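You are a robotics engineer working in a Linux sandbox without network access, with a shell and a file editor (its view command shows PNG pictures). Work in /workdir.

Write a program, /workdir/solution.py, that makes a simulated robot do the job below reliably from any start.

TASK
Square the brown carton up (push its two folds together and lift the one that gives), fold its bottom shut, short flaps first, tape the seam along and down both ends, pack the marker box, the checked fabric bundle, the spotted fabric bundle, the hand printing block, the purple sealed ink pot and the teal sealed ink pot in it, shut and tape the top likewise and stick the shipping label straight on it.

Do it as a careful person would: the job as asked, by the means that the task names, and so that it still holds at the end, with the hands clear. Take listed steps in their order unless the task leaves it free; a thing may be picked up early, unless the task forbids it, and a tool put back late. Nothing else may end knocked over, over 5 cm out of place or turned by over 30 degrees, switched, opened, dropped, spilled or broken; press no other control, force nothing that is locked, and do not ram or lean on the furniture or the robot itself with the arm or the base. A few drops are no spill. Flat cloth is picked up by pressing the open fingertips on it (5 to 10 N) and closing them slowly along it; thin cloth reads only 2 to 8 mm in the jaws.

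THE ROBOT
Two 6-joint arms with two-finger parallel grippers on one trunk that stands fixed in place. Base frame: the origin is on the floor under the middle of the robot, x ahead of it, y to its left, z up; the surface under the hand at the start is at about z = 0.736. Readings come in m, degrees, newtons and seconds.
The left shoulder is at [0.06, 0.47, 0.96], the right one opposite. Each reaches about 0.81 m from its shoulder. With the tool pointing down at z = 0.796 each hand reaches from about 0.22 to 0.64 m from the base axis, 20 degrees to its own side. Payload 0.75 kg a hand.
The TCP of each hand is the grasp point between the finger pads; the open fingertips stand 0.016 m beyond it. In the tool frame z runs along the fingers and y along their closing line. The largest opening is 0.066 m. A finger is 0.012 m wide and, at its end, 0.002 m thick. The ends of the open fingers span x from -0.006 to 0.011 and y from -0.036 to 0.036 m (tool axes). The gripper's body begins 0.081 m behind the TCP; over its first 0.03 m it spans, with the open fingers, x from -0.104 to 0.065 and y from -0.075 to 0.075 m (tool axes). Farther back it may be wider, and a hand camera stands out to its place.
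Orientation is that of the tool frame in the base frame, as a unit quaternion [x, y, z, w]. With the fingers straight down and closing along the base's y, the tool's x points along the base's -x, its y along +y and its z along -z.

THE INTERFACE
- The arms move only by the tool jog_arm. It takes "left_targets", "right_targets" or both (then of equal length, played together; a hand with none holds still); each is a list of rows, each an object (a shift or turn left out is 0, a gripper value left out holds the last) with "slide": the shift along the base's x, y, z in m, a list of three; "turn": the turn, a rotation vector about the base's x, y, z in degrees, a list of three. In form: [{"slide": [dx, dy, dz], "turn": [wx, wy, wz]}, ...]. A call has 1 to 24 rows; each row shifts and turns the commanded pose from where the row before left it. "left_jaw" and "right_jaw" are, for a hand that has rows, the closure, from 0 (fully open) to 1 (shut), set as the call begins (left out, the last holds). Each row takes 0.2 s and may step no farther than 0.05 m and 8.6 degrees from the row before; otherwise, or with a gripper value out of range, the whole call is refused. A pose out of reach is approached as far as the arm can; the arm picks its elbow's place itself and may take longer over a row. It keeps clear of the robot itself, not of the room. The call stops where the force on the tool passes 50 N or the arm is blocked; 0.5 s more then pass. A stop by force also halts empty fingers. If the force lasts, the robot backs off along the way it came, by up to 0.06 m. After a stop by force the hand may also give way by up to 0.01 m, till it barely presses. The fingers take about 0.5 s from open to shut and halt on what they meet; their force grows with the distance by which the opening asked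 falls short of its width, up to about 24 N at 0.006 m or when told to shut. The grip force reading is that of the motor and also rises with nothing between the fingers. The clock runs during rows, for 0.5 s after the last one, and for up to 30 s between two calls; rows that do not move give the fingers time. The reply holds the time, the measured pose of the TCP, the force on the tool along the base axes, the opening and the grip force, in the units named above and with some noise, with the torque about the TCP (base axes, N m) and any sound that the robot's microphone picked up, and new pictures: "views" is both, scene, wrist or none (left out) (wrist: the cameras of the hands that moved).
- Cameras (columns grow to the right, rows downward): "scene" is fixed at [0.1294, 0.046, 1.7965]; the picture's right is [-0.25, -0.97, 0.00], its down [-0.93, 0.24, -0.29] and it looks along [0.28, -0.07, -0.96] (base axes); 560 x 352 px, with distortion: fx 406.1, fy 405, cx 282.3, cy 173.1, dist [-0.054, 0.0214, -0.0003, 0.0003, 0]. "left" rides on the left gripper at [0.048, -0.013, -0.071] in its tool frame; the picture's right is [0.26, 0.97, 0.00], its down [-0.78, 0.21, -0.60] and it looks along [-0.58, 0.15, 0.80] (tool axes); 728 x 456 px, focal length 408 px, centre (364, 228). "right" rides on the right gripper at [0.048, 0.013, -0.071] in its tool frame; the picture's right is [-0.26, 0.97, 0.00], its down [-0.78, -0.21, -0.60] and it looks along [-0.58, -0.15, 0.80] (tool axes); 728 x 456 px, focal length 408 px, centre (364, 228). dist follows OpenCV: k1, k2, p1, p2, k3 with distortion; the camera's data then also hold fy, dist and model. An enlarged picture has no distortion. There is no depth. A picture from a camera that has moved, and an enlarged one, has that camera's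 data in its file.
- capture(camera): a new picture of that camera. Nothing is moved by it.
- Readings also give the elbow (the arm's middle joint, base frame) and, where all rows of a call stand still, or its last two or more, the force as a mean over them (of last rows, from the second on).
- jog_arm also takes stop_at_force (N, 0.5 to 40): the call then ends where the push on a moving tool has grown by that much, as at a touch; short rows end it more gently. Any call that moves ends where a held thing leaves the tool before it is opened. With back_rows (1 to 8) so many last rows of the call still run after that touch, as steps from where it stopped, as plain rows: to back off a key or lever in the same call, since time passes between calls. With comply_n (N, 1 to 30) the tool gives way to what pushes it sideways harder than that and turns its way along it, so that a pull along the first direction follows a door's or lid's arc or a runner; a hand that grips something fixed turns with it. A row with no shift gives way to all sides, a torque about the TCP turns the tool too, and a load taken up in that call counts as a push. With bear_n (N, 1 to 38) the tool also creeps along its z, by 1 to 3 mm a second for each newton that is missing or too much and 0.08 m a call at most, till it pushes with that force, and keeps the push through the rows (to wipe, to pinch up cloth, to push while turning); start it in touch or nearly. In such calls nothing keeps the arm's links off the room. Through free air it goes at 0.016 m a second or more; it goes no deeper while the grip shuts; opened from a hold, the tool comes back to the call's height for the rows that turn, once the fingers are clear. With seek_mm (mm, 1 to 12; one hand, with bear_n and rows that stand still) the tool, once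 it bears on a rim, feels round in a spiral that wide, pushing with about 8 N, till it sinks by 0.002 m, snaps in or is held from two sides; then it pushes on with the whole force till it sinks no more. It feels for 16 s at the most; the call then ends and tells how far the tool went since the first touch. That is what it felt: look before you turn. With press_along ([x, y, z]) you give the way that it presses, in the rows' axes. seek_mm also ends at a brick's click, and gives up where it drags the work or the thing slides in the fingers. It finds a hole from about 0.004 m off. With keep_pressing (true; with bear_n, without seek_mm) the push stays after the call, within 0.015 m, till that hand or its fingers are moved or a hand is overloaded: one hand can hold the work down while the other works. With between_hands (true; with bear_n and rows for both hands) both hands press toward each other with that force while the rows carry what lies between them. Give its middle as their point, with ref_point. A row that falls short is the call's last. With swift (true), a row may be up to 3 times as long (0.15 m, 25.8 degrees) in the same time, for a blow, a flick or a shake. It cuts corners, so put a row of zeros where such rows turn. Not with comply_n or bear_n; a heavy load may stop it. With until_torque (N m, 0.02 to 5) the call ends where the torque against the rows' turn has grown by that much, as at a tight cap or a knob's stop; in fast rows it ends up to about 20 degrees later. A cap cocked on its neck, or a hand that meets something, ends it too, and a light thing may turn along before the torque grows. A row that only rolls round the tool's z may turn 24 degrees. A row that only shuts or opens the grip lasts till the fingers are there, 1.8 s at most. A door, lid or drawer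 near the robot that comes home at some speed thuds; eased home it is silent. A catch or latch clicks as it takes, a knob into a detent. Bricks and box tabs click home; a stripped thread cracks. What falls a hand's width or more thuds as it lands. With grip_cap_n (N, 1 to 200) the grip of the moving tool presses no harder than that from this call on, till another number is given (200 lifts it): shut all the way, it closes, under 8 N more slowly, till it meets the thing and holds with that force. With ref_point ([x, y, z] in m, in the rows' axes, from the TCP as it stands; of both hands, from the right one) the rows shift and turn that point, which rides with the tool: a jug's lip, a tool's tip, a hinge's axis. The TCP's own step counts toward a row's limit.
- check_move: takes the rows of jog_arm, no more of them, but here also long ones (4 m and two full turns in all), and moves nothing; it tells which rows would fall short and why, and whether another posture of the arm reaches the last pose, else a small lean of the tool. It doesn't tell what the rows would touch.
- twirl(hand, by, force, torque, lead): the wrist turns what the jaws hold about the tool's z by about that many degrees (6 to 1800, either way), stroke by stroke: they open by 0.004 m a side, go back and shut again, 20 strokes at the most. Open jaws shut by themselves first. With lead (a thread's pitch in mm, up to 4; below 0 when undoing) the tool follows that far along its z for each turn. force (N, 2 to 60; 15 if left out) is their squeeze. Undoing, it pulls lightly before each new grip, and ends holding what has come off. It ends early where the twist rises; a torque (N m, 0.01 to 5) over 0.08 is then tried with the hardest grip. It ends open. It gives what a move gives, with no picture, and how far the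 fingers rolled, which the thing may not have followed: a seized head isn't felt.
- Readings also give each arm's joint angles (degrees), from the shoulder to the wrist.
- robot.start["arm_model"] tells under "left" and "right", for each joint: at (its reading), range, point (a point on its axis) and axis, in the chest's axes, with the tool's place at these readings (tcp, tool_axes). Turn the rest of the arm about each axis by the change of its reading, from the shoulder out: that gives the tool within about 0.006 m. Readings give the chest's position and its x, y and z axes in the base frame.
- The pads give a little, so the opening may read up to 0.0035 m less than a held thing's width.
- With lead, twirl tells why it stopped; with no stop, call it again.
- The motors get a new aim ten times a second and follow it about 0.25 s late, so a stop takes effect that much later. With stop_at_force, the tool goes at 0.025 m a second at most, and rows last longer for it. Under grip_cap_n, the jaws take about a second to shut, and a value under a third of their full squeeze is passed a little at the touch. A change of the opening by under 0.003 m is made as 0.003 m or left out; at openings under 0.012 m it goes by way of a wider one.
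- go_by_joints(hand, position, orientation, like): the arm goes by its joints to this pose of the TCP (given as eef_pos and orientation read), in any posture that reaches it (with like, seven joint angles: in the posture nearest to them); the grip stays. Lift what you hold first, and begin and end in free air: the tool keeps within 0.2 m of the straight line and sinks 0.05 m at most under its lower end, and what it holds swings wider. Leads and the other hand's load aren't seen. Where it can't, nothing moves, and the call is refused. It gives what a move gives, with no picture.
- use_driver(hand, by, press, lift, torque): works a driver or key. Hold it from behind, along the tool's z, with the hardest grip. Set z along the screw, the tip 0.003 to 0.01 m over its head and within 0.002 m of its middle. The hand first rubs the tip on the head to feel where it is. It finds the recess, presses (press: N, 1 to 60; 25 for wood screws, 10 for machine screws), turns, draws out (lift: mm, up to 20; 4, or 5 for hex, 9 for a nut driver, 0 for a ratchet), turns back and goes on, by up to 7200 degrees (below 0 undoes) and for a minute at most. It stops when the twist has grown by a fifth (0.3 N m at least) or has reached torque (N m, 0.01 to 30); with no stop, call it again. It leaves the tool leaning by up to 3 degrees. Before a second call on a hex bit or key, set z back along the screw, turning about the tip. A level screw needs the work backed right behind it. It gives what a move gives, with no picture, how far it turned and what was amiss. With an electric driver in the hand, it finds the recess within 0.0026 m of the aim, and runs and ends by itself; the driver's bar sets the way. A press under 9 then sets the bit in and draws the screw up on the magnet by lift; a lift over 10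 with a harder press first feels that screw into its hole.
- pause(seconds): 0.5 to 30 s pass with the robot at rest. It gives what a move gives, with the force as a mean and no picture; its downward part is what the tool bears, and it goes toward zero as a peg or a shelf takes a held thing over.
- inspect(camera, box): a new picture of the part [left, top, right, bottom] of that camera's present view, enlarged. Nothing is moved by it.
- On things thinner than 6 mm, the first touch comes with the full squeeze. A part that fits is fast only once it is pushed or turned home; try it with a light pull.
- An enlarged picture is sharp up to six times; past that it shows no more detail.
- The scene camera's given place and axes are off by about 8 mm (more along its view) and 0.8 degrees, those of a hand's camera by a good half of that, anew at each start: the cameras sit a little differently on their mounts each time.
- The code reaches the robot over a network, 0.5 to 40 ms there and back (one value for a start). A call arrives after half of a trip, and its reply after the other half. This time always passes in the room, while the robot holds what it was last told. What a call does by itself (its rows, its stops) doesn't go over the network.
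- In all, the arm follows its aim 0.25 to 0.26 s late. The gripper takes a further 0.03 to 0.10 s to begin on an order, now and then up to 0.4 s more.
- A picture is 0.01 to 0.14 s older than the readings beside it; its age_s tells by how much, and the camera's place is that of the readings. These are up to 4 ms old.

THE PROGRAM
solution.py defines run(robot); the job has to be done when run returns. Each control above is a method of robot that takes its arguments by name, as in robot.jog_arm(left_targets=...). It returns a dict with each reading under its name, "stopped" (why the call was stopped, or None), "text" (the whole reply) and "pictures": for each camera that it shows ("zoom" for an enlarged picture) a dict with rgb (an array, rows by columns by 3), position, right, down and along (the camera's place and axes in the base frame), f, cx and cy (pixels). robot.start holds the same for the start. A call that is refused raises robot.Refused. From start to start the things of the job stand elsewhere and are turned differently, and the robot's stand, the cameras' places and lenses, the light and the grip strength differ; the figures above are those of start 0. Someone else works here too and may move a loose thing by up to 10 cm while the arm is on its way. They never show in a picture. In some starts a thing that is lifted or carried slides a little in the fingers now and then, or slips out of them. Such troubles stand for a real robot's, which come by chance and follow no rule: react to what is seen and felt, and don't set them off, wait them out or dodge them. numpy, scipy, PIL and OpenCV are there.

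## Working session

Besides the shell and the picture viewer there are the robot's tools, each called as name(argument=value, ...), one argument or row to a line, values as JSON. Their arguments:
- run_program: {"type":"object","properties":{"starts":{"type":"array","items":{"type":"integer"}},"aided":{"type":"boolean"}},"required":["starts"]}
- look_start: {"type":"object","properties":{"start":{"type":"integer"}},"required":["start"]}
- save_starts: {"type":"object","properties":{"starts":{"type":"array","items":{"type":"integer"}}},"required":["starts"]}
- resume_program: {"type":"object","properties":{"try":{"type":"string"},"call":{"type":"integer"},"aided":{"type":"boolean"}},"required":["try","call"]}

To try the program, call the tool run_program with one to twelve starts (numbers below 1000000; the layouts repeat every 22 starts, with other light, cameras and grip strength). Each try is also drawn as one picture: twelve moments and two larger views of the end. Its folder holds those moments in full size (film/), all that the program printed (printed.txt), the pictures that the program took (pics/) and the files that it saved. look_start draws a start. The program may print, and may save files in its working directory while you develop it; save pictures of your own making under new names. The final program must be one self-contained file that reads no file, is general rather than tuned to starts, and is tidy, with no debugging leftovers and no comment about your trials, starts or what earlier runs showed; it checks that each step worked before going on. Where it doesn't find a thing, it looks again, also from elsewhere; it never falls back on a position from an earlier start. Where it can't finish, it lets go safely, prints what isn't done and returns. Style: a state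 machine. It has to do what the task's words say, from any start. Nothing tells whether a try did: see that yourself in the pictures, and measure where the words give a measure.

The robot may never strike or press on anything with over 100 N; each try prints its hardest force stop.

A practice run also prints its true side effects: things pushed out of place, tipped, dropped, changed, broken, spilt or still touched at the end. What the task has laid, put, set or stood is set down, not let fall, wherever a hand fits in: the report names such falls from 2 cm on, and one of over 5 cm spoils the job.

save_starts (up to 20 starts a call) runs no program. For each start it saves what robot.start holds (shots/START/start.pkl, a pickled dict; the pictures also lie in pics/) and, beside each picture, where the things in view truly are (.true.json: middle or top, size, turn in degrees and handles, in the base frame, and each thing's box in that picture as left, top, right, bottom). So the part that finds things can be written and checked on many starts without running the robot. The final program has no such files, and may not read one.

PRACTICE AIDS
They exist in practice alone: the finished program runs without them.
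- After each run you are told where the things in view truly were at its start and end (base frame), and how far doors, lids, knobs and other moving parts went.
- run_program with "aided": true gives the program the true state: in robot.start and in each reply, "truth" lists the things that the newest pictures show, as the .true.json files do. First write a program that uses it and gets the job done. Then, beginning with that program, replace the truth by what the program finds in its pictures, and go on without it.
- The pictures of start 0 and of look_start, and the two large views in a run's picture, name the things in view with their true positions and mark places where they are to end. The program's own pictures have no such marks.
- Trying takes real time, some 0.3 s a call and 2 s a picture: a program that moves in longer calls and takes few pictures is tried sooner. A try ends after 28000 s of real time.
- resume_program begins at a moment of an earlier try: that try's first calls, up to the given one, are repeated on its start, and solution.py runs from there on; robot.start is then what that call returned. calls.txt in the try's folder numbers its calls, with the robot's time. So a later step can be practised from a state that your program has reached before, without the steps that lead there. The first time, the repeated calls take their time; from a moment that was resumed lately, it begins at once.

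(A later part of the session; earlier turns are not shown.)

```bash
cd /workdir && sed -n 1,420p src/60_job.py
```

```text
# ----------------------------------------------------------------- the job

LYING_X, FOLDING_Y = 0.475, -0.045


def lifted(side, pose, height):
    """A hand's pose that much higher, drawn in toward the shoulder if need be."""
    wrist = pose.at(0, 0, -HAND) + height * UP - shoulder(side)
    surplus = max(norm(level(wrist)) - math.sqrt(0.575 ** 2 - wrist[2] ** 2), 0)
    return pose.moved(height * UP - surplus * unit(level(wrist)))


def raised(side, q, height):
    """The same for a posture, with the wrist's joints unchanged."""
    return np.r_[posture(side, lifted(side, tool_pose(side, q), height))[:3], q[3:]]


class Job:
    """A state machine: each state is a method that does one step, checks it and returns the next state. A failed
    check raises Trouble; each stage of the job names a state that then sees how things stand and picks up from there."""

    MOST_MISHAPS = 4

    def __init__(self, robot):
        self.rig = Rig(robot)
        self.left, self.right = self.rig.arms
        self.goods, self.gun, self.label = goods(), tape_gun(), shipping_label()
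        self.stages = [("find the things", "review_table"),
                       ("square the carton up", "review_tube"),
                       ("fold and tape its bottom", "review_flaps"),
                       ("turn it over", "review_box"),
                       *((f"pack the {good.name}", "review_good") for good in self.goods),
                       ("fold and tape its top", "review_flaps"),
                       ("stick the label on", "review_label")]
        self.table, self.crease_strength, self.mishaps = TABLE, 1.1, 0
        self.edge = self.carton = self.crease_site = self.standing_sites = self.taping_sites = None
        self.gun_in_hand = self.gun_rest = self.pick = self.slant = None
        self.creased, self.rips = np.zeros(4), Counter()
        self.levered = self.lid_held = self.label_laid = False

    def run(self):
        state = self.get_ready
        while state:
            state = self.step(state)
        print("Not done: " + "; ".join(task for task, _ in self.stages) if self.stages else "All done.")

    def step(self, state):
        try:
            return state()
        except Trouble as trouble:
            print(f"{state.__name__}: {trouble}")
            self.mishaps += 1
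            if self.mishaps <= self.MOST_MISHAPS:
                return getattr(self, self.stages[0][1])
            return self.give_up if self.mishaps <= self.MOST_MISHAPS + 3 else None

    def end_stage(self):
        self.stages.pop(0)
        self.mishaps, self.creased, self.rips = 0, np.zeros(4), Counter()

    def give_up(self):
        self.put_down_gun()
        self.put_down_good()
        self.withdraw(self.right, self.left)

    # ---- clearing the hands

    def park(self, *arms):
        for arm in arms:
            arm.relax()
        self.rig.swing({arm: PARKED for arm in arms})

    def rise(self, arm, height=0.23):
        """Raise a hand's fingertips straight up to a height above the table."""
        arm.relax()
        track = [arm.goal_q]
        for _ in np.arange(arm.goal.at(*TIP)[2], self.table + height, 0.015):
            q = joints_for(arm.side, lifted(arm.side, tool_pose(arm.side, track[-1]), 0.015), track[-1])[0]
            track.append(q if ease(q) > -3 and np.abs(q - track[-1]).max() < 8 else raised(arm.side, track[-1], 0.015))
        self.rig.play({arm: track})

    def withdraw(self, *arms):
        """Let go, back away and park, one hand after the other; a hand that holds the carton goes last."""
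        for arm in sorted(arms, key=lambda arm: arm.holds):
            arm.relax()
            if self.levered and arm is self.left:
                self.release_back_flap()
            if np.abs(arm.goal_q - PARKED).max() > 5:
                self.rig.hold(arm)
                self.rig.grip({arm: min(arm.opening + 0.016, WIDE)}, grip_cap_n=200)
                for length in (0.06, 0.03):
                    clear = arm.goal.moved(0.01 * UP - length * arm.goal.R[:, 2])
                    if ease(joints_for(arm.side, clear, arm.goal_q)[0]) > -6 and clear.at(0, 0, -HAND)[0] > 0.15:
                        self.rig.move({arm: clear}, speed=0.05)
                        break
                self.rise(arm, 0.32)
                self.park(arm)
            self.rig.go_by_joints(arm, PARKED)
            self.lid_held &= arm is self.right

    # ---- looking

    def views_of_table(self, arm, near):
        """One view after another: from above, then from a free hand in other postures."""
        if near:
            yield self.rig.overlook(near.p, 0.2)
        for y in (0.35, 0, 0.6, -0.35):
            yield self.rig.overlook(vec(0.48, y * arm.side, self.table), 0.26)
        for q in SURVEY[[13, 4, 12, 6]]:
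            self.rig.swing({arm: q})
            view = self.rig.look(arm)
            self.park(arm)
            yield view

    def find(self, thing, arm, height=0.0):
        for view in self.views_of_table(arm, thing.pose):
            pose = thing.search(view, arm.table + height)
            if pose:
                close = self.rig.overlook(pose.at(*thing.middle), 0.07 + norm(thing.high - thing.low) / 2)
                thing.pose = thing.refine([view, close], pose)
                return
        raise Trouble(f"the {thing.name} is not to be seen")

    @staticmethod
    def confirm(thing, view, within=0.012):
        """Make sure, with a hand about to take a thing, that it still lies where it was seen."""
        pose = thing.refine([view], thing.pose)
        shift = norm(pose.at(*thing.middle) - thing.pose.at(*thing.middle))
        if share(view, thing.colours, outline(view, thing.at(pose))) < 0.2 or shift > within:
            raise Trouble(f"the {thing.name} has been moved")

    def confirm_carton(self, folds=OPEN_FLAPS):
        """The same for the carton, however it stands or lies."""
        middle = self.carton.middle
        view = self.rig.overlook(middle, 0.25)

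        def pieces(x, y, yaw):
            return self.carton._replace(pose=self.carton.pose.swung(middle, UP, yaw).moved(vec(x, y, 0))).pieces(folds)

        x, y, yaw = fit([view], CARD, pieces, (0, 0, 0), (0.01, 0.01, 4), stiffness=100)
        if math.hypot(x, y) > 0.009 or abs(yaw) > 4:
            raise Trouble("the carton has been moved")

    def check_carton(self, view, pieces):
        region = outline(view, pieces)
        bare = cv2.erode(np.uint8(view.painted("table")), np.ones((7, 7), np.uint8))
        if share(view, CARD, region) < 0.3 or bare[region > 0].mean() > 0.03:
            raise Trouble("the carton is not as it should be")

    def spot_carton(self, height):
        """A view of the whole working place, and the middle of the carton in it if its top is so high."""
        view = self.rig.overlook(vec(0.45, 0, self.table), 0.4)
        spots = blobs(view, CARD, self.table + height, 0.35)
        if not len(spots):
            raise Trouble("the carton is not to be seen")
        return view, spots[0]

    def see_flat_carton(self):
        view, spot = self.spot_carton(0)
        x, y, yaw = fit([view], ("card",), lambda *place: flat_carton(*place, self.table), (*spot[:2], 0), (0.03, 0.03, 12))
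        self.carton = Carton(lying(x, y, self.table, yaw, 2), 2, False)
        self.check_carton(view, self.carton.pieces())
        return view

    def see_lying_carton(self, middle, *corner):
        def carton(x, y, yaw, corner=90):
            return Carton(lying(x, y, self.table, yaw, max(corner, 2)), max(corner, 2), self.carton.upright)

        view = self.rig.overlook(middle, 0.28)
        self.carton = carton(*fit([view], CARD, lambda *numbers: carton(*numbers).pieces(),
                                  (*middle[:2], 0, *corner), (0.02, 0.02, 6, 8)[:3 + len(corner)]))
        self.check_carton(view, self.carton.pieces())

    def see_carton(self, folds=OPEN_FLAPS, sheared=False):
        """Find the standing carton near where it was."""
        def carton(x, y, yaw, corner=90):
            return Carton(placed(x, y, self.table, yaw), corner, self.carton.upright)

        view, count = self.rig.overlook(self.carton.middle, 0.23), 3 + sheared
        if sheared:
            self.carton = max(map(self.carton.sheared, range(15, 100, 5)),
                              key=lambda option: np.vdot(view.evidence(CARD), outline(view, option.pieces(folds))))
        guess, steps = (*self.carton.pose.p[:2], self.carton.pose.yaw, self.carton.corner), (0.012, 0.012, 5, 6)
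        self.carton = carton(*fit([view], CARD, lambda *numbers: carton(*numbers).pieces(folds), guess[:count], steps[:count]))
        self.check_carton(view, self.carton.pieces(folds))
        return view

    def stands_at(self, site, slack=1):
        return norm(level(self.carton.pose.p - site.p)) < 0.015 * slack and abs(self.carton.pose.yaw - site.yaw) < 4 * slack

    def check_site(self, site, slack=1):
        if not self.stands_at(site, slack):
            raise Trouble("the carton has strayed from its place")

    # ---- getting ready

    def get_ready(self):
        rig = self.rig
        for arm in rig.arms:
            rig.go_by_joints(arm, PARKED)
        hand_views = calibrate(rig)
        view = self.see_flat_carton()
        guess = (*self.carton.middle[:2], bearing(-self.carton.pose.R[:, 2]), TABLE)
        self.table = fit([view] + hand_views[6:12] + hand_views[20:26], ("card",), flat_carton, guess, (0.004, 0.004, 1, 0.006))[3] + 0.002
        self.left.table = self.right.table = self.table
        self.edge = table_edge(view, self.table)
        return self.take_stock

    def take_stock(self):
        """Find all things, and choose where the carton is to stand."""
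        for thing in self.goods:
            self.find(thing, self.left)
        self.find(self.gun, self.right, GUN_HEIGHT)
        self.find(self.label, self.right, LABEL_HEIGHT)
        edge = self.edge.at(0, -self.edge.p[1] - 0.08, 0)[0]
        ahead = np.clip(edge + 0.075, 0.41, 0.45) - shoulder(-1)[0]
        self.taping_sites = []
        for reach in (0.548, 0.575):
            aside = min(math.sqrt(reach ** 2 - ahead ** 2), 0.43)
            self.taping_sites.append(placed(*(shoulder(-1)[:2] + (ahead, aside)), self.table, atan2(aside, ahead)))

        near = max(edge + 0.055, 0.35)

        def room(y):
            folds = np.array(list(itertools.product(np.arange(near - 0.14, LYING_X + 0.14, 0.02),
                                                    (y - 2 * HALF_WIDE, y + 2 * HALF_LONG), [self.table])))
            hands = [self.room_at_folds(vec(x, y, self.table + BOARD), 0) for x in np.linspace(near, LYING_X, 4)]
            return min(self.room(folds), *hands, 0.03) - 0.01 * abs(y + 0.05)

        self.crease_site = vec(near, max(np.arange(-0.15, 0.03, 0.005), key=room), BOARD)
        ahead = np.clip(edge + 0.1, 0.385, 0.42)
        self.standing_sites = [placed(ahead, min(self.crease_site[1] - 0.01, FOLDING_Y), self.table, -4),
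                               placed(ahead, 0.6 * (ahead - 0.385), self.table, 2)]
        self.end_stage()
        return self.line_up

    def review_table(self):
        self.withdraw(*self.rig.arms)
        return self.get_ready if self.mishaps > 1 or not self.edge else self.take_stock

    def room(self, points, but=None):
        """How far some points keep from the loose things on the table."""
        return clearance(points, [piece for thing in (*self.goods, self.gun) if thing is not but for piece in thing.at(thing.pose)])

    def room_at_folds(self, crease, yaw):
        return self.room(np.vstack([pose.points(hand_points(WIDE)) for pose in straddle(crease, yaw, 2, 0.008)]))

    # ---- opening the carton

    def feel_table(self, poses):
        """Lower the outer fingertips onto the table and note its height for each hand."""
        for depth in np.arange(0.003, 0.02, 0.0025):
            self.rig.move({arm: pose.moved(-depth * UP) for arm, pose in poses.items()}, speed=0.02)
            for arm in poses:
                arm.table = arm.pose.at(*arm.push_point)[2]
            poses = {arm: pose for arm, pose in poses.items() if arm.lag()[2] > -0.004}
            if not poses:
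                break
        felt = [arm.table for arm in self.rig.arms]
        if poses or np.abs(np.subtract(felt, self.table)).max() > 0.0075:
            self.left.table = self.right.table = self.table
            raise Trouble("the fingers did not come down on the table")
        self.table = np.mean(felt)

    def at_folds(self, crease, yaw, corner=2, gap=0.0):
        return {arm: pose.moved(arm.table * UP) for arm, pose in zip(self.rig.arms, straddle(crease, yaw, corner, gap))}

    def squeeze(self, stations, force, seat=0, speed=0.06):
        """Push the folds together, and toward the crease that the carton rests on, while the hands go through
        stations (crease, yaw, corner); gives their distance."""
        arms, poses = self.rig.arms, [self.at_folds(*station) for station in stations]
        crease, yaw = stations[-1][:2]
        for arm in arms:
            down_the_wall = unit(crease + arm.table * UP - poses[-1][arm].at(*arm.push_point))
            arm.push = seat * down_the_wall - arm.side * force * heading(yaw + 90)
        self.rig.move({arm: [pose[arm] for pose in poses] for arm in arms}, speed=speed)
        return norm(np.subtract(*(arm.pose.at(*arm.push_point) for arm in arms)))

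    def line_up(self):
        """Take the flat carton between the hands, where they have room, and slide it straight before the robot."""
        rig, arms, site = self.rig, self.rig.arms, self.crease_site
        self.see_flat_carton()
        yaw = bearing(-self.carton.pose.R[:, 2])
        crease = level(self.carton.middle) - (HALF_LONG - HALF_WIDE) * heading(yaw + 90) + BOARD * UP

        def stations(along):
            start, end = crease + along * heading(yaw), site + along * X
            return [(start + (end - start) * done, yaw * (1 - done)) for done in np.linspace(0, 1, 6)]

        def room(along):
            return min(0.012, *(self.room_at_folds(p + self.table * UP, turn) for p, turn in stations(along))) - 0.02 * abs(along)

        way = stations(max(np.arange(-0.1, 0.041, 0.01), key=room))
        crease, end = way[0][0], way[-1][0]
        for arm in arms:
            arm.push_point = TIP + arm.side * WIDE / 2 * Y
        over = self.at_folds(crease + 0.1 * UP, yaw, gap=0.008)
        rig.swing({arm: posture(arm.side, pose) for arm, pose in over.items()}, jaws=dict.fromkeys(arms, WIDE))
        rig.settle(*arms, within=0.002)
        self.confirm_carton()
        rig.move(self.at_folds(crease + 0.01 * UP, yaw, gap=0.008), speed=0.06)
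        rig.settle(*arms)
        self.feel_table({arm: pose.moved((arm.table - pose.at(*arm.push_point)[2]) * UP) for arm, pose in over.items()})
        rig.move(self.at_folds(crease + 0.001 * UP, yaw, gap=0.008), speed=0.02)
        rig.move(self.at_folds(crease, yaw), speed=0.02)
        self.squeeze([(crease, yaw)], 4)
        span = self.squeeze(way[1:], 4, speed=0.03)
        if abs(span - 2 * (HALF_LONG + HALF_WIDE)) > 0.009:
            raise Trouble("the carton is not between the hands")
        for arm in arms:
            arm.relax()
        for place in (end, site):
            rig.move(self.at_folds(place, 0, gap=0.005), speed=0.04)
        return self.square_up

    def square_up(self):
        """Push the two folds together, lift them until the carton is square, and lay it down again."""
        rig, arms, site = self.rig, self.rig.arms, self.crease_site

        def squeeze(corners, force, seat=0):
            return self.squeeze([(site, 0, corner) for corner in corners], force, seat)

        rig.settle(*arms)
        flat = [squeeze([2], force) for force in (0, 5, 9)][-1]
        squeeze([6, 12, 18], 9)
        if not any(flat - squeeze([18], force) > 0.002 + 0.00005 * force for force in (14, 18, 22, 25)):
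            squeeze([18], 9)
            squeeze([12, 6, 2], 5)
            raise Trouble("the folds do not give")
        for corner, force in ((18, 12), (22, 10), (30, 8)):
            squeeze([corner], force)
        site = vec(LYING_X, *site[1:])
        squeeze([30], 7, 1)
        squeeze([38], 5, 5)
        for corners in ([50, 62], [70, 78], [87], [96], [87, 78], [64, 50, 40]):
            squeeze(corners, 2, 8)
            if any(arm.lag() @ unit(arm.push) < -0.008 for arm in arms):
                break
        for arm in arms:
            arm.relax()
        rig.move({arm: [arm.goal.moved(vec(0, 0.02 * arm.side, 0)), arm.goal.moved(vec(0, 0.06 * arm.side, 0.025))] for arm in arms}, speed=0.05)
        rig.move({arm: arm.goal.moved(0.13 * UP) for arm in arms})
        self.park(*arms)
        self.see_lying_carton(site + vec(0, 0.05, self.table + 0.05), 30)
        return self.stand_up

    def stand_up(self):
        """Take the lying carton by the upper flap of its near end and stand it on its far end."""
        rig, right = self.rig, self.right
        square = self.carton.sheared(90)
        pinch = square.back_pinch(-28)
        pinch = pinch.moved((square.back_pinch(0).p[2] - pinch.p[2]) * UP)
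        before = pinch.moved(-0.055 * pinch.R[:, 2])
        rig.swing({right: posture(-1, before.moved(0.1 * UP), -1)}, jaws={right: 0.056})
        rig.move({right: before})
        self.confirm_carton()
        rig.move({right: pinch}, speed=0.08)
        rig.grip({right: SHUT})
        rig.move({right: square.back_pinch(-18)}, speed=0.05)
        self.check_pinch(right)
        site = self.standing_sites[self.carton.upright]
        site = site.moved((right.table - site.p[2]) * UP)
        rig.cross(right, standing_track(right.goal_q, self.carton, site))
        rig.settle(right)
        self.carton = square._replace(pose=site)
        rig.move({right: [self.carton.back_pinch(0).moved(height * UP) for height in (0.008, -0.002)]}, speed=0.03)
        rig.move({right: self.carton.back_pinch(-3).moved(max(-right.lag()[2], 0) * UP)}, speed=0.03)
        self.check_pinch(right)
        self.see_carton(sheared=not self.carton.upright)
        self.end_stage()
        return self.let_go if self.carton.upright else self.crease_walls

    def crease_walls(self):
        """The open tube springs back askew: shear it well past square by its long flaps, so that it stays open."""
        rig, left, right = self.rig, self.left, self.right
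        start, back = self.carton, right.goal
        rig.swing({left: posture(1, start.front_pinch.moved(0.07 * UP), -1)}, jaws={left: 0.03})
        rig.settle(left)
        rig.move({left: start.front_pinch}, speed=0.06)
        rig.grip({left: SHUT})
        self.check_pinch(left)

        def shift(corner):
            y = start.sheared(90).pose.p[1]
            return (np.interp(corner, [min(start.corner, 80), 90, 140], [y, FOLDING_Y, FOLDING_Y + 0.025]) - y) * Y

        for corners, force in (((58, 74, 90), 1.4), ((105, 120, 130, 140), 2.6), ((120, 105, 88), 0)):
            for arm in rig.arms:
                arm.push_point, arm.push = TIP, -arm.side * force * start.pose.R[:, 1]
            rig.move({left: [start.sheared(corner).front_pinch.moved(shift(corner)) for corner in corners],
                      right: [back.moved(shift(corner)) for corner in corners]}, speed=0.06)
        rig.grip({left: 0.03})
        rig.move({left: [left.goal.moved(vec(0, aside, 0.06)) for aside in (0.01, 0.16)]}, speed=0.1)
        self.carton = start._replace(pose=start.pose.moved(shift(90)))
        self.see_carton(sheared=True)
        if not self.carton.square:
            raise Trouble("the carton does not stay square")
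        return self.fold_left

    def review_tube(self):
        """See whether the open tube is still flat, lies or stands."""
        self.withdraw(*self.rig.arms)
        view, spot = self.spot_carton(0.05)

        def standing(x, y, yaw, corner):
            return Carton(placed(x, y, self.table, yaw), corner, False)

        def lying_down(x, y, yaw, corner):
            return Carton(lying(x, y, self.table, yaw, max(corner, 2)), max(corner, 2), False)

        def fitted(shape, corner):
            return shape(*fit([view], CARD, lambda *numbers: shape(*numbers).pieces(), (*spot[:2], 0, corner), (0.03, 0.03, 12, 12)))

        self.carton = max(fitted(lying_down, 15), fitted(standing, 40), fitted(standing, 100),
                          key=lambda carton: np.vdot(view.evidence(CARD) - 0.2, outline(view, carton.pieces())))
        self.check_carton(view, self.carton.pieces())
        if self.carton.pose.R[2, 2] < 0.5:
            return self.line_up if self.carton.corner < 16 else self.stand_up
```

```bash
cd /workdir && sed -n 420,790p src/60_job.py
```

```text
            return self.line_up if self.carton.corner < 16 else self.stand_up
        self.end_stage()
        return self.brace

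    @staticmethod
    def check_pinch(arm):
        if not 0.0012 < arm.opening < 0.008:
            raise Trouble(f"the {arm.name} hand does not hold the flap")

    # ---- folding the flaps

    def bend(self, stroke, folds, brace=None):
        """Fold a flap with the force that its crease takes, while the other hand braces the carton against it."""
        arm, rest = stroke.arm, self.creased[stroke.flap.index] / 2
        for fold in folds:
            outward, force = stroke.flap.outward(fold), stroke.force(fold - rest) * self.crease_strength
            arm.push_point, arm.push = TIP + stroke.aside * Y, -force * outward
            goals, ways = {arm: stroke.pose(fold)}, {arm: -outward}
            if brace:
                brace.push_point, brace.push = brace.goal.local(stroke.point(fold)), force * level(outward)
                goals[brace], ways[brace] = brace.goal, level(outward)
            self.rig.move(goals, speed=0.04)
            if any(norm(hand.goal.p - hand.pose.p) > 0.018 for hand in goals):
                raise Trouble("the flap does not give")
            self.creased[stroke.flap.index] = max(fold, 2 * rest)
            lack = sum(hand.lag() @ way for hand, way in ways.items()) / sum((hand.give(way) for hand, way in ways.items()), 0.001)
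            self.crease_strength = np.clip(self.crease_strength + 0.6 * lack / stroke.force(max(fold, 20)), 0.55, 1.7)

    @property
    def sprung(self):
        """The flaps' folds when no hand holds them; a long flap that leans in traps the short ones."""
        folds = self.creased / 2
        return (85, 85, *folds[BACK:]) if folds[BACK] > 15 else folds

    def press_lid(self, arm):
        """Bear down on the shut flaps."""
        arm.relax(-15 * UP)
        self.rig.hold(*self.rig.arms, rows=2)
        if abs(arm.lag()[2]) > 0.009:
            raise Trouble(f"the {arm.name} hand does not rest on the shut flaps")

    def brace(self):
        """Hold the standing carton by its back flap, and draw it to its place if it has strayed."""
        rig, right = self.rig, self.right
        self.see_carton(self.sprung, sheared=not self.carton.upright)
        pinch = self.carton.back_pinch(0)
        over = pinch.moved(self.carton.pose.R @ vec(0, -0.035, 0.06))
        rig.swing({right: posture(-1, over.moved(self.carton.pose.R @ vec(-0.03, -0.065, 0.01)))}, jaws={right: 0.046})
        rig.move({right: over}, speed=0.08)
        rig.settle(right, within=0.002)
        self.confirm_carton(self.sprung)
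        rig.move({right: pinch}, speed=0.06)
        rig.grip({right: SHUT})
        self.check_pinch(right)
        site = self.standing_sites[1] if self.carton.upright else placed(self.standing_sites[0].p[0], FOLDING_Y, self.table, -4)
        placed_well = Carton(site, 90, self.carton.upright).sheared(self.carton.corner)
        if not self.stands_at(placed_well.pose, 1.5):
            self.carton = placed_well
            rig.move({right: [pinch.moved(0.003 * UP), self.carton.back_pinch(0).moved(0.003 * UP), self.carton.back_pinch(0)]}, speed=0.04)
            rig.settle(right, within=0.003)
            self.see_carton(self.sprung, sheared=not self.carton.upright)
        if self.carton.upright and self.goods:
            return self.let_go
        return self.fold_left if self.carton.square else self.crease_walls

    @property
    def left_stroke(self):
        flap = self.carton.flaps[LEFT]
        return Stroke(self.left, flap, 0.05, HALF_WIDE - 0.016, pitched(flap.inward, STRADDLE), -0.019)

    def fold_left(self):
        """Shut the left flap with the front finger, from so near the back wall that the push does not shear the tube.
        The jaws then stand astride the back flap, and pinch it."""
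        rig, left, right = self.rig, self.left, self.right
        self.carton = self.carton.sheared(90)
        stroke = self.left_stroke
        rig.swing({left: posture(1, stroke.pose(0, 0.04).moved(0.08 * UP), -1)}, jaws={left: -2 * stroke.aside})
        rig.move({left: stroke.pose(0, 0.04)}, speed=0.08)
        rig.settle(left)
        rig.move({left: stroke.pose(0)}, speed=0.05)
        self.bend(stroke, (5, 15, 30, 45, 60, 75), right)
        right.relax()
        left.push = left.push * 0.6
        rig.move({left: stroke.pose(90), right: right.goal}, speed=0.04)
        rig.settle(left, within=0.002, gain=0.5)
        rig.grip({left: SHUT})
        self.check_pinch(left)
        left.relax()
        rig.grip({left: SHUT, right: 0.046})
        rig.move({right: [right.goal.moved(self.carton.pose.R @ shift) for shift in (vec(0, -0.035, 0.06), vec(-0.03, -0.1, 0.07))]}, speed=0.08)
        self.park(right)
        self.see_carton((80, *self.sprung[RIGHT:]), sheared=True)
        if not self.carton.square:
            self.creased[LEFT] = 0
            raise Trouble("the carton has gone out of square")
        return self.fold_right

    def fold_right(self):
        """Shut the right flap, and lever the back flap over both short ones so that it holds them down."""
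        rig, left, right, axes = self.rig, self.left, self.right, self.carton.pose.R
        stroke = Stroke(right, self.carton.flaps[RIGHT], 0.06, 0.02, axes @ pitched(Y, 64))
        rig.swing({right: posture(-1, stroke.pose(0, 0.02).moved(0.07 * UP))}, jaws={right: SHUT})
        rig.move({right: [stroke.pose(0, 0.02), stroke.pose(0, 0.003)]}, speed=0.08)
        self.bend(stroke, (15, 30, 45, 60, 75, 88), left)
        if right.lag()[2] < -0.003:  # The flap has caught on the back wall; drawing it outward squares the tube.
            rig.move({right: stroke._replace(radius=0.05).pose(90)}, speed=0.02)
        left.relax()
        back = self.carton.flaps[BACK]
        left.push_point, left.push, pinch = left.goal.local(back.hinge), -6 * UP, left.goal
        for fold, torque in ((20, 0.5), (LEVERED, 0.6)):
            left.twist = torque * back.axis
            rig.move({left: pinch.swung(back.hinge, back.axis, fold)}, speed=0.04)
        self.creased[BACK], self.levered = LEVERED, True
        self.check_pinch(left)
        right.relax()
        rig.move({right: [right.goal.moved(axes @ shift) for shift in (vec(0, -0.02, 0.025), vec(-0.01, -0.08, 0.04), vec(-0.01, -0.08, 0.11))]}, speed=0.08)
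        return self.carry_over

    def carry_over(self):
        """Carry the carton by its long flaps to where the tape gun can get round it."""
        rig, left, right = self.rig, self.left, self.right
        self.see_carton((88, 88, LEVERED, 0))
        site, pinch = self.taping_sites[self.carton.upright], self.carton.pinch(-1)
        rig.move({right: pinch.moved(0.06 * UP)}, jaws={right: 0.036})
        rig.move({right: pinch}, speed=0.06)
        rig.grip({right: SHUT})
        self.check_pinch(right)
        start = self.carton.pose
        site = site.moved((start.p[2] - site.p[2]) * UP)
        way = [start.toward(site, done).moved(0.008 * UP) for done in np.linspace(0, 1, 7)] + [site]
        left.relax()
        rig.move({arm: [pose.then(start.inverse().then(arm.goal)) for pose in way] for arm in rig.arms}, speed=0.05)
        left.relax(-6 * UP)
        rig.hold(left)
        self.check_pinch(left)
        rig.grip({right: 0.036})
        rig.move({right: [right.goal.moved(0.055 * UP), right.goal.moved(site.R @ vec(-0.04, 0, 0.055))]}, speed=0.08)
        self.carton = self.carton._replace(pose=site)
        self.see_carton((88, 88, LEVERED, 0))
        return self.fold_front

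    def fold_front(self):
        """Crease the front flap with one finger opposite the left hand, so that the push does not turn the carton.
        Then shut it where the left hand keeps its room; the other finger now backs the front wall."""
        rig, left, right = self.rig, self.left, self.right
        stroke = Stroke(right, self.carton.flaps[FRONT], 0.055, 0.045, self.carton.pose.R @ rot(Y, -20) @ pitched(Y, 30), -WIDE / 2)
        nearer = stroke._replace(along=-0.04)
        rig.move({right: [stroke.pose(0, 0.03).moved(0.04 * UP), stroke.pose(0, 0.02), stroke.pose(0, 0.002)]}, speed=0.1, jaws={right: WIDE})
        self.bend(stroke, range(15, 91, 15), left)
        left.relax(-6 * UP)
        right.relax()
        rig.move({left: [left.goal] * 4, right: [stroke.pose(70), stroke.pose(50), stroke.pose(35, 0.006), nearer.pose(35, 0.006)]}, speed=0.07)
        self.bend(nearer, (45, 60, 75, 90), left)
        self.press_lid(right)
        return self.fold_back

    def release_back_flap(self):
        """Ease the levered flap back first; it would jam in open jaws that stand askew to it."""
        rig, left, back = self.rig, self.left, self.carton.flaps[BACK]
        self.levered = False
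        left.relax()
        rig.move({left: left.goal.swung(back.hinge, back.axis, self.sprung[BACK] - LEVERED)}, speed=0.05)
        rig.grip({left: 0.036})
        rig.move({left: [left.goal.moved(self.carton.pose.R @ vec(-0.012, 0.075, height)) for height in (0.04, 0.07)]}, speed=0.08)

    def fold_back(self):
        """Let the back flap go, shut it from outside and hold both long flaps down with the left hand."""
        rig, left, right = self.rig, self.left, self.right
        self.release_back_flap()
        self.see_carton((90, 90, self.sprung[BACK], 90))
        axes = self.carton.pose.R
        stroke = Stroke(left, self.carton.flaps[BACK], 0.066, -0.05, axes @ pitched(-Y, 35), 0.019)
        rig.swing({left: posture(1, stroke.pose(15, 0.01).moved(axes @ vec(0, 0.16, 0.06)))}, speed=0.1)
        rig.move({left: [stroke.pose(15, 0.01).moved(axes @ vec(0, 0.05, 0.05)), stroke.pose(15, 0.01)]}, speed=0.08)
        self.bend(stroke, (45, 60, 75, 90))
        left.push_point = TIP
        right.relax()
        self.press_lid(left)
        rig.move({right: right.goal.moved(axes @ vec(-0.03, -0.05, 0.08))})
        self.park(right)
        self.see_carton(SHUT_FLAPS)
        self.check_site(self.taping_sites[self.carton.upright])
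        self.lid_held = True
        return self.take_gun

    def review_flaps(self):
        """Begin again at the last point where the flaps could be left to themselves."""
        site = self.taping_sites[self.carton.upright]
        self.put_down_gun()
        if self.lid_held and self.mishaps < 3:
            self.withdraw(self.right)
            self.press_lid(self.left)
            self.see_carton(SHUT_FLAPS)
            if self.stands_at(site):
                return self.take_gun
        self.withdraw(*self.rig.arms)
        if not self.creased[BACK]:
            return self.brace
        stuck_down = self.rips["near half"] > 2
        self.slide_carton(site, SHUT_FLAPS if stuck_down else self.sprung)
        return self.steady_lid if stuck_down else self.retake_back_flap

    def retake_back_flap(self):
        rig, left, right, axes = self.rig, self.left, self.right, self.carton.pose.R
        back, upright = self.carton.flaps[BACK], self.left_stroke.pose(90)
        pinch = upright.swung(back.hinge, back.axis, self.sprung[BACK])
        before = pinch.moved(-0.07 * pinch.R[:, 2])
        rig.swing({left: posture(1, before.moved(0.05 * UP), -1)}, jaws={left: 0.03})
        rig.move({left: before}, speed=0.08)
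        rig.settle(left)
        rig.move({left: pinch}, speed=0.05)
        rig.grip({left: SHUT})
        self.check_pinch(left)
        left.push_point, left.push = left.goal.local(back.hinge), -6 * UP
        rig.move({left: upright.swung(back.hinge, back.axis, LEVERED)}, speed=0.04)
        self.levered = True
        rig.swing({right: posture(-1, self.carton.pinch(-1).moved(axes @ vec(-0.04, 0, 0.055)))})
        return self.fold_front

    @property
    def steadying(self):
        """The left hand's pose on the taped-down back flap, clear of the gun's way."""
        return self.carton.lid.then(touching(vec(0.058, 0.03, 0), UP, pitched(heading(-150), 42)))

    def steady_lid(self):
        self.rig.swing({self.left: posture(1, self.steadying.moved(0.08 * UP))}, jaws={self.left: SHUT})
        self.rig.move({self.left: self.steadying}, speed=0.04)
        self.left.push_point = TIP
        self.press_lid(self.left)
        self.lid_held = True
        return self.take_gun

    # ---- taping

    def take_gun(self):
        rig, right = self.rig, self.right
        self.find(self.gun, right, GUN_HEIGHT)
        grip = self.gun.pose.then(GUN_GRIP)

        def merit(option):
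            turn, bend = option
            hand = grip.swung(grip.p, UP, turn)
            postures = [posture(-1, hand.moved(height * UP), bend) for height in (0, 0.05)]
            room = clearance(hand.points([RAIL, -HAND * UP]), [np.vstack(self.carton.pieces(SHUT_FLAPS))]) - 0.075
            return min(6, 400 * room, *(min(ease(q), 110 - abs(q[3] - 30)) for q in postures)) - 0.3 * abs(turn)

        turn, bend = max(itertools.product(range(-12, 13, 2), (1, -1)), key=merit)
        grip = grip.swung(grip.p, UP, turn)
        over = posture(-1, grip.moved(0.05 * UP), bend)
        rig.swing({right: raised(-1, over, 0.15)}, jaws={right: 0.045})
        rig.swing({right: over})
        rig.settle(right)
        self.confirm(self.gun, rig.look(right))
        rig.move({right: grip.moved(0.022 * UP)}, speed=0.05)
        rig.move({right: grip}, speed=0.012)
        rig.grip({right: SHUT})
        self.check_gun()
        self.gun_in_hand = gun_held()
        if self.gun_rest is None:
            self.gun_rest = over
        rig.move({right: grip.moved(0.05 * UP)}, speed=0.05)
        rig.swing({right: raised(-1, over, 0.2)}, speed=0.12)
        return self.tape_near_end

    def see_gun_in_hand(self):
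        """Show the gun to the left hand and to the camera above, and find how it sits in the fingers."""
        rig, right = self.rig, self.right
        rig.swing({right: posture(-1, self.gun_hand(-0.17, 0.025, 0).moved(0.03 * self.carton.pose.R[:, 0]))}, speed=0.1)
        self.check_gun()
        views = [rig.look(self.left), rig.overlook(right.pose.at(*self.gun_in_hand.p), 0.15)]

        def tape(*slip):
            return [right.pose.then(gun_held(*slip)).points(piece) for piece in GUN_TAPE]

        slip = fit(views, ("tape",), tape, (1.5, 0, 0), (3, 0.004, 0.002), stiffness=30, doubt=0.25)
        self.gun_in_hand = gun_held(*slip)

    def check_gun(self):
        if abs(self.right.opening - HANDLE) > 0.004:
            raise Trouble("the tape gun is not held by its handle")

    def gun_hand(self, y, z, lean):
        return self.carton.lid.then(gun_taping(y, z, lean)).then(self.gun_in_hand.inverse())

    def move_gun(self, *stations, push=(0, 0, 0), speed=0.05):
        self.right.push_point, self.right.push = self.gun_in_hand.p, self.carton.pose.R @ vec(*push)
        self.rig.move({self.right: [self.gun_hand(*station) for station in stations]}, speed=speed)

    def lay_tape(self, stretch, start, end, toward, force):
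        """Set the roller on the carton and roll it to another station, listening for the tape to run off."""
        rig, right = self.rig, self.right
        way = vec(0, *np.subtract(end, start)[:2])
        for index, station in enumerate(np.linspace(start, end, round(norm(way) / 0.01) + 1)):
            before = rig.sounds["rip"]
            if index == 0 or right.lag() @ self.carton.pose.R @ unit(way) > 0.014:
                self.move_gun(station - 0.009 * vec(*toward[1:], 0))
                rig.settle(right, within=0.002, gain=0.7)
            self.move_gun(station, push=force * (toward + 0.2 * unit(way) * (index > 0)), speed=0.03)
            self.rips[stretch] += rig.sounds["rip"] - before
            self.check_gun()
        if self.rips[stretch] < norm(way) / 0.035:
            raise Trouble(f"the tape did not run onto the {stretch}")

    def tape_near_end(self):
        self.see_gun_in_hand()
        wall = -HALF_LONG - BOARD - ROLLER
        self.move_gun((wall - 0.016, 0, -5))
        self.lay_tape("near end", (wall, -0.042, -5), (wall, -0.009, -5), Y, 5)
        self.move_gun((wall - 0.002, 0.02, -5))
        return self.tape_seam

    def tape_seam(self):
        """Tape half of the seam, which then holds the flaps, and the rest with the left hand out of the way."""
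        rig, left, lid = self.rig, self.left, self.carton.lid
        self.lay_tape("near half", (-0.108, ROLLER, -7), (0.01, ROLLER, -7), -UP, 6)
        left.relax()
        rig.move({left: left.goal.moved(0.01 * UP)}, speed=0.03)
        rig.move({left: [left.goal.moved(lid.R @ vec(0.01, 0.05, 0.04)), self.steadying.moved(0.015 * UP)]}, jaws={left: SHUT})
        rig.move({left: self.steadying}, speed=0.04)
        self.press_lid(left)
        self.move_gun((0.01, 0.04, -7))
        self.flip_wrist(self.gun_hand(0.01, 0.04, 14))
        self.lay_tape("far half", (0.015, ROLLER, 14), (0.114, ROLLER, 14), -UP, 6)
        return self.tape_far_end

    def flip_wrist(self, goal):
        """Bend the right wrist the other way while the roller stays put; its joints cannot roll the whole seam."""
        right, roller = self.right, self.gun_in_hand.p
        start, end = right.goal_q, posture(-1, goal, -1)
        roll = (start[3] + start[5] + end[3] + end[5]) / 2
        bends = start[3:], (start[3], 8, roll - start[3]), (start[3], -8, roll - start[3]), (end[3], -8, roll - end[3]), end[3:]
        wrists = np.vstack([np.linspace(*bends[:2], 8), np.linspace(*bends[2:4], 20), np.linspace(*bends[3:], 8)])
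        track = [np.r_[optimize.least_squares(lambda q: tool_pose(-1, np.r_[q, wrist]).at(*roller) - goal.at(*roller),
                                              start[:3]).x, wrist] for wrist in wrists]
        self.rig.play({right: track[:8]})
        self.rig.go_by_joints(right, track[8])
        self.rig.play({right: track[8:]})
        self.rig.settle(right)

    def tape_far_end(self):
        wall = HALF_LONG + BOARD + ROLLER
        self.move_gun((0.11, 0.02, 14), (wall + 0.004, 0.02, 25), (wall + 0.004, 0, 52))
        self.lay_tape("far end", (wall, -0.015, 55), (wall, -0.041, 55), -Y, 5)
        self.move_gun((wall, -0.038, 38), push=-2 * Y)
        self.move_gun((wall + 0.015, -0.04, 30), (wall + 0.015, 0.03, 25))
        self.move_gun((0.08, 0.1, 14), speed=0.1)
        return self.put_gun_back

    def put_gun_back(self):
        rig, left = self.rig, self.left
        left.relax()
        self.lid_held = False
        rig.move({left: [left.goal.moved(0.01 * UP), left.goal.moved(self.carton.pose.R @ vec(0, 0.05, 0.08))]}, speed=0.08)
        self.park(left)
        self.put_down_gun()
        return self.check_tape

    def put_down_gun(self):
        """If the right hand holds the gun, lift it clear of the carton and lay it where it lay."""
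        rig, right, over = self.rig, self.right, self.gun_rest
        if self.gun_in_hand and right.holds:
            right.relax()
            x, y, z = self.carton.lid.local(right.goal.at(*self.gun_in_hand.p))
            if math.hypot(x, y) < 0.2 and z < 0.06:
                outward = self.carton.pose.R @ vec(0, math.copysign(0.015, y), 0) * (z < 0.005)
                rig.move({right: [right.goal.moved(outward), right.goal.moved(outward + (0.06 - z) * UP)]}, speed=0.05)
            rig.swing({right: raised(-1, over, 0.2)}, speed=0.12)
            rig.swing({right: over}, speed=0.12)
            rig.settle(right)
            rig.move({right: right.goal.moved(-0.026 * UP)}, speed=0.04)
            self.gun_in_hand = self.gun_rest = None
```

```bash
cd /workdir && sed -n 790,1130p src/60_job.py
```

```text
            self.gun_in_hand = self.gun_rest = None
            rig.move({right: right.goal.moved(-0.019 * UP)}, speed=0.012)
            rig.grip({right: 0.045})
            rig.move({right: right.goal.moved(0.05 * UP)}, speed=0.08)
            rig.swing({right: raised(-1, over, 0.15)})
            self.park(right)
        self.gun_in_hand = None

    def check_tape(self):
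        if seam_contrast(self.see_carton(SHUT_FLAPS), self.carton.lid).min() < 0.05:
            raise Trouble("the tape does not cover the seam")
        self.end_stage()
        return self.take_label if self.carton.upright else self.turn_straight

    # ---- turning the carton over

    def carry_between(self, hold, way, push, bend, folds=SHUT_FLAPS):
        """Take the carton between the hands, as `hold` places them, through a list of frames and let it go."""
        rig, arms = self.rig, self.rig.arms

        def hands(pose, gap=0.0):
            return {arm: hold(arm.side, pose, gap) for arm in arms}

        rig.swing({arm: posture(arm.side, pose, bend) for arm, pose in hands(way[0].moved(0.11 * UP), 0.03).items()})
        self.confirm_carton(folds)
        rig.move(hands(way[0], 0.015), speed=0.1)
        rig.settle(*arms, within=0.002)
        rig.move(hands(way[0]), speed=0.02)
        for pose in way:
            for arm in arms:
                arm.push_point, arm.push = TIP, arm.side * pose.R @ push
            rig.move(hands(pose), speed=0.04)
        for arm in arms:
            arm.relax()
        rig.move(hands(way[-1], 0.02), speed=0.03)
        rig.move(hands(way[-1].moved(0.1 * UP), 0.03))
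        self.park(*arms)

    def slide_carton(self, site, folds=SHUT_FLAPS, slack=0.7):
        """Unless the carton stands at a site, slide it there by two opposite edges."""
        self.see_carton(folds)
        if not self.stands_at(site, slack):
            self.rig.grip(dict.fromkeys(self.rig.arms, WIDE))
            self.carry_between(self.carton.at_corners, [self.carton.pose.toward(site, done) for done in np.linspace(0, 1, 6)], -3 * heading(50), 1, folds)
            self.carton = self.carton._replace(pose=site)
            self.see_carton(folds)

    def turn_straight(self):
        """Turn the carton on the table until its front faces the robot."""
        self.slide_carton(placed(self.standing_sites[0].p[0], -0.05, self.table, 8))
        if abs(self.carton.pose.yaw) > 25:
            raise Trouble("the carton has not turned")
        return self.lay_over

    def lay_over(self):
        """Lift the carton between two fingertips near its front, so that it swings onto its back, and lay it down."""
        ahead, height = 0.064, 0.124
        start = self.carton.pose.then(placed(-ahead, 0, height, 0))
        end = placed(0.42, -0.05, self.table + HALF_WIDE + BOARD + ahead, 0)
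        top = start.toward(end, 0.7)
        self.rig.grip(dict.fromkeys(self.rig.arms, SHUT))
        self.carry_between(at_ends, [start, top.moved((self.table + 0.21 - top.p[2]) * UP), end], -4.5 * Y, -1)
        return self.see_which_way_up

    def see_which_way_up(self):
        """The carton's top shows the tape before it is turned, is plain while it lies, and open afterwards."""
        def box(x, y, yaw):
            return Carton(placed(x, y, self.table, yaw), 90, False)

        spot = self.spot_carton(WALL + FLAP)[1]
        view = self.rig.overlook(spot, 0.23)
        seen = box(*fit([view], CARD, lambda *place: box(*place).pieces(SHUT_FLAPS), (*spot[:2], 0), (0.02, 0.02, 10)))
        lies = np.median(seam_contrast(view, seen.lid)) < 0.05
        self.carton = seen._replace(upright=bool(lies or self.carton.upright))
        if lies:
            self.see_lying_carton(seen.pose.at(-FLAP / 2, 0, HALF_WIDE))
            return self.stand_up
        if not self.carton.upright:
            return self.turn_straight
        self.end_stage()
        return self.brace

    def review_box(self):
        self.withdraw(*self.rig.arms)
        return self.see_which_way_up

    # ---- packing

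    def let_go(self):
        rig, right = self.rig, self.right
        rig.grip({right: 0.046})
        rig.move({right: [right.goal.moved(self.carton.pose.R @ shift) for shift in (vec(0, -0.035, 0.06), vec(-0.03, -0.1, 0.07))]}, speed=0.08)
        self.park(right)
        return self.take_good

    def best_grip(self, good, pose, grips):
        """Of some grips on a good at a pose, the hand's pose that is easiest and keeps clear, and its merit."""
        hand, carton = hand_points(good.gape), [np.vstack(self.carton.pieces())]

        def merit(grip):
            q, points = posture(1, grip), grip.points(hand)
            if ease(q) < -20:
                return -200
            room = min(self.room(points, good), clearance(points, carton) - 0.009, 0.004)
            return min(ease(q), 3) + 1500 * room - 25 * abs(grip.R[2, 1]) - 0.01 * abs(q[5] + 40)

        best = max((pose.then(placed(0, 0, 0, turn)).then(grip) for grip in grips for turn in range(0, 360, good.period)), key=merit)
        return best, merit(best)

    def square_grip(self, good):
        """The grip with which a good can be stowed, if the hand can take it so where it lies."""
        grip = self.best_grip(good, good.pose, good.square_grips)[0]
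        return grip if ease(posture(1, grip)) > -2 else None

    @property
    def above_pick(self):
        """Higher than the carton's flaps, and a little farther from them."""
        return lifted(1, self.pick.moved(0.1 * level(shoulder(1) - self.pick.p)), 0.235)

    def grip_good(self, grip):
        rig, left, good = self.rig, self.left, self.goods[0]
        self.pick, over = grip, grip.moved(0.045 * UP)
        rig.swing({left: posture(1, self.above_pick)}, jaws={left: good.gape - 0.007 * (self.mishaps % 2)})
        rig.move({left: over})
        rig.settle(left)
        self.confirm(good, rig.look(left))
        for height in (0.028, 0.014, 0):
            rig.move({left: grip.moved(height * UP)}, speed=0.04)
            if left.lag()[2] < -0.008:
                raise Trouble(f"the fingers do not get down beside the {good.name}")
        rig.settle(left, within=0.002, tries=1)
        rig.grip({left: SHUT}, grip_cap_n=10)

    def take_good(self):
        rig, left, good = self.rig, self.left, self.goods[0]
        self.see_carton()
        self.check_site(self.standing_sites[1], 2)
        self.find(good, left)
        if self.carton.contains(good.pose.p):
            return self.next_good
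        grip = self.square_grip(good)
        if not grip:
            return self.draw_good_near
        self.grip_good(grip)
        self.check_good()
        rig.move({left: grip.moved(0.045 * UP)}, speed=0.05)
        self.check_good()
        rig.move({left: self.above_pick}, speed=0.12)
        return self.stow_good

    def draw_good_near(self):
        """Take a good that lies too far off for a square grip any way at all, and slide it to a better place."""
        rig, left, good = self.rig, self.left, self.goods[0]
        grip, start = self.best_grip(good, good.pose, good.far_grips)[0], good.pose
        body = np.array(list(itertools.product(*np.linspace(good.low, good.high, 5).T)))
        home = bearing(shoulder(1) - start.p)

        def hand(pose):
            return pose.then(start.inverse().then(grip))

        def merit(pose):
            swept = np.vstack([start.toward(pose, done).points(body) for done in (0.5, 1)])
            room = min(self.room(swept, good), clearance(swept, [np.vstack(self.carton.pieces())]), 0.008)
            return (self.best_grip(good, pose, [good.grip()])[1] + self.best_grip(good, pose, [start.inverse().then(grip)])[1]
                    + 1000 * room - 40 * norm(pose.p - start.p) - 0.02 * abs(wrap(pose.yaw - start.yaw)))

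        shifts = [np.zeros(3)] + [length * heading(home + aside) for length in (0.025, 0.05, 0.08) for aside in (-50, 0, 50)]
        end = max((start.swung(start.p, UP, turn).moved(shift) for shift in shifts for turn in range(-45, 46, 15)), key=merit)
        self.grip_good(grip)
        rig.move({left: [hand(start.toward(end, done)).moved(0.002 * (done < 1) * UP) for done in (0, 0.33, 0.67, 1)]}, speed=0.04)
        self.withdraw(left)
        self.find(good, left)
        if not self.square_grip(good):
            raise Trouble(f"the {good.name} is still out of reach")
        return self.take_good

    def put_down_good(self):
        """If the left hand holds a good, put it back where it lay."""
        rig, left = self.rig, self.left
        if left.holds and left.opening > 0.01 and self.pick:
            if norm(left.goal.p - self.pick.p) > 0.06:
                self.rise(left)
                rig.swing({left: posture(1, self.above_pick)}, speed=0.12)
                rig.move({left: self.pick.moved(0.045 * UP)}, speed=0.12)
            place, self.pick = self.pick, None
            rig.move({left: place}, speed=0.03)

    def review_good(self):
        self.put_down_good()
        self.withdraw(*self.rig.arms)
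        self.see_carton()
        return self.take_good if self.stands_at(self.standing_sites[1], 1.5) else self.brace

    def check_good(self):
        if abs(self.left.opening - self.goods[0].width + 0.002) > 0.006:
            raise Trouble(f"the {self.goods[0].name} is not in the hand")

    def stow_good(self):
        rig, left, good, carton = self.rig, self.left, self.goods[0], self.carton.pose
        hand = carton.then(good.stowed())
        inward = carton.R @ (-0.25 * good.slot.p[1] * Y)
        entry = tip_at(carton.at(0, 0.025 - good.along, 0.23), carton.R @ pitched(-Y, good.lean + 12))
        rig.swing({left: posture(1, entry)}, speed=0.12)
        self.confirm_carton()
        self.check_good()
        rig.move({left: hand.moved(inward + 0.12 * UP)}, speed=0.06)
        rig.settle(left)
        for height in (0.09, 0.07, 0.05, 0.03, 0.01):
            rig.move({left: hand.moved(inward * min(1, height / 0.1) + height * UP)}, speed=0.05)
            if height > 0.02 and left.lag()[2] < -0.01:
                raise Trouble("the hand does not go into the carton")
        rig.move({left: hand.moved(-0.001 * UP)}, speed=0.02)
        rig.settle(left, within=0.002, tries=1)
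        rig.grip({left: good.width + 0.009})
        rig.move({left: [hand.moved(inward * 0.5 + 0.05 * UP), hand.moved(inward + 0.12 * UP), entry]}, speed=0.07)
        rig.grip({left: SHUT}, grip_cap_n=10)
        if left.opening > 0.01:
            raise Trouble(f"the {good.name} has come out again")
        rig.grip({left: WIDE}, grip_cap_n=200)
        self.park(left)
        return self.next_good

    def next_good(self):
        self.goods.pop(0)
        self.pick = None
        self.end_stage()
        return self.take_good if self.goods else self.brace

    # ---- labelling

    def take_label(self):
        """Pinch the end of the label that stands out from the feeder, and peel it off."""
        rig, right = self.rig, self.right
        self.slide_carton(self.taping_sites[1], slack=2)
        self.find(self.label, right, LABEL_HEIGHT)
        label = self.label.pose

        def before(slant, bend):
            return posture(-1, label.then(label_grip(slant).moved(-0.035 * heading(slant))), bend)

        self.slant, bend = max(itertools.product(range(55, 81, 5), (1, -1)),
                               key=lambda way: min(ease(before(*way)), 0) + 0.4 * way[0] - way[1])
        grip, near = label.then(label_grip(self.slant)), before(self.slant, bend)
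        rig.swing({right: raised(-1, near, 0.2)}, jaws={right: 0.026})
        rig.swing({right: near})
        rig.settle(right)
        self.confirm(self.label, rig.overlook(label.p, 0.14), 0.004)
        rig.move({right: grip}, speed=0.04)
        rig.settle(right, tries=1)
        rig.grip({right: SHUT})
        rig.move({right: [grip.moved(label.R @ shift) for shift in (vec(-0.01, 0, 0.01), vec(-0.02, 0, 0.07))]}, speed=0.03)
        self.see_label_in_hand()
        rig.swing({right: raised(-1, right.goal_q, 0.19)}, speed=0.12)
        return self.lay_label

    def see_label_in_hand(self):
        """The hand's pose in the frame of the label that hangs from it."""
        grip = label_grip(self.slant)
        held = self.right.pose.then(grip.inverse())
        view = self.rig.overlook(held.p, 0.12)

        def pieces(x, y, yaw):
            return [held.then(placed(x, y, 0, yaw)).points(piece) for piece in hanging_label()]

        x, y, yaw = fit([view], self.label.colours, pieces, (0, 0, 0), (0.005, 0.005, 5), doubt=0.4)
        if share(view, self.label.colours, outline(view, pieces(x, y, yaw))) < 0.5 or math.hypot(x, y) > 0.014:
            raise Trouble("the label does not hang from the fingers")
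        return grip if math.hypot(x, y) < 0.004 and abs(yaw) < 3 else placed(x, y, 0, yaw).inverse().then(grip)

    @property
    def label_place(self):
        """On the front flap, along the seam; farther from the robot where the wrist needs the room."""
        return self.carton.lid.then(placed(-0.0445, 0.0018 * (self.slant - 80), 0, -90))

    def lay_label(self):
        """Let the hanging end of the label down on the carton, then the rest."""
        rig, right, place = self.rig, self.right, self.label_place
        way = [place.then(placed(*shift, 0)) for shift in ((0.013, 0.004, 0.07), (0.01, 0.004, 0.045), (0.001, 0.002, 0.025), (-0.003, 0.002, 0.011))]
        over = posture(-1, way[0].then(label_grip(self.slant)), -1)
        rig.swing({right: raised(-1, over, 0.14)}, speed=0.15)
        rig.swing({right: over}, speed=0.1)
        rig.settle(right)
        self.confirm_carton(SHUT_FLAPS)
        grip = self.see_label_in_hand()
        rig.move({right: way[0].then(grip)}, speed=0.03)
        rig.settle(right)
        self.label_laid = True
        rig.move({right: [pose.then(grip) for pose in way[1:]]}, speed=0.025)
        return self.press_label

    def press_label(self):
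        """Hold the label down while the right hand slips out, and press it on all over."""
        rig, left, right, place = self.rig, self.left, self.right, self.label_place

        def fingers(along, height=0.0):
            return place.then(touching(vec(along, 0, height), UP, pitched(heading(-20), 37)))

        def press(along):
            left.relax()
            rig.move({left: [left.goal.moved(0.006 * UP), fingers(along, 0.012)]}, speed=0.08)
            left.push_point, left.push = TIP, -8 * UP
            rig.move({left: fingers(along)}, speed=0.02)

        rig.swing({left: raised(1, posture(1, fingers(0.01)), 0.08)}, jaws={left: 0.03})
        press(0.01)
        if norm(right.goal.p - place.p) < 0.1:
            rig.move({right: right.goal.moved(0.003 * UP)}, speed=0.01, jaws={right: 0.01})
            rig.move({right: right.goal.moved(place.R @ vec(-0.012, -0.03, 0))}, speed=0.02)
            rig.move({right: right.goal.moved(place.R @ vec(0.02, -0.03, 0.12))}, speed=0.08)
        self.park(right)
        for along in (0.047, 0.029, -0.01, -0.029, -0.047):
            press(along)
        self.withdraw(left)
        return self.check_label

    def check_label(self):
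        self.see_carton(SHUT_FLAPS)
        lid = self.carton.lid
        label = self.label.search(self.rig.overlook(lid.p, 0.16), lid.p[2], lid.p)
        if not label or abs(wrap(label.yaw - lid.yaw, 90)) > 6 or norm(label.p - self.label_place.p) > 0.03:
            raise Trouble("the label is not straight on the carton")
        self.end_stage()

    def review_label(self):
        right = self.right
        if self.label_laid:
            self.withdraw(self.left)
            return self.press_label
        if right.jaw == SHUT and self.mishaps % 2:
            self.rise(right, 0.3)
            self.see_carton(SHUT_FLAPS)
            return self.lay_label
        self.withdraw(*self.rig.arms)
        return self.take_label


def run(robot):
    Job(robot).run()
```

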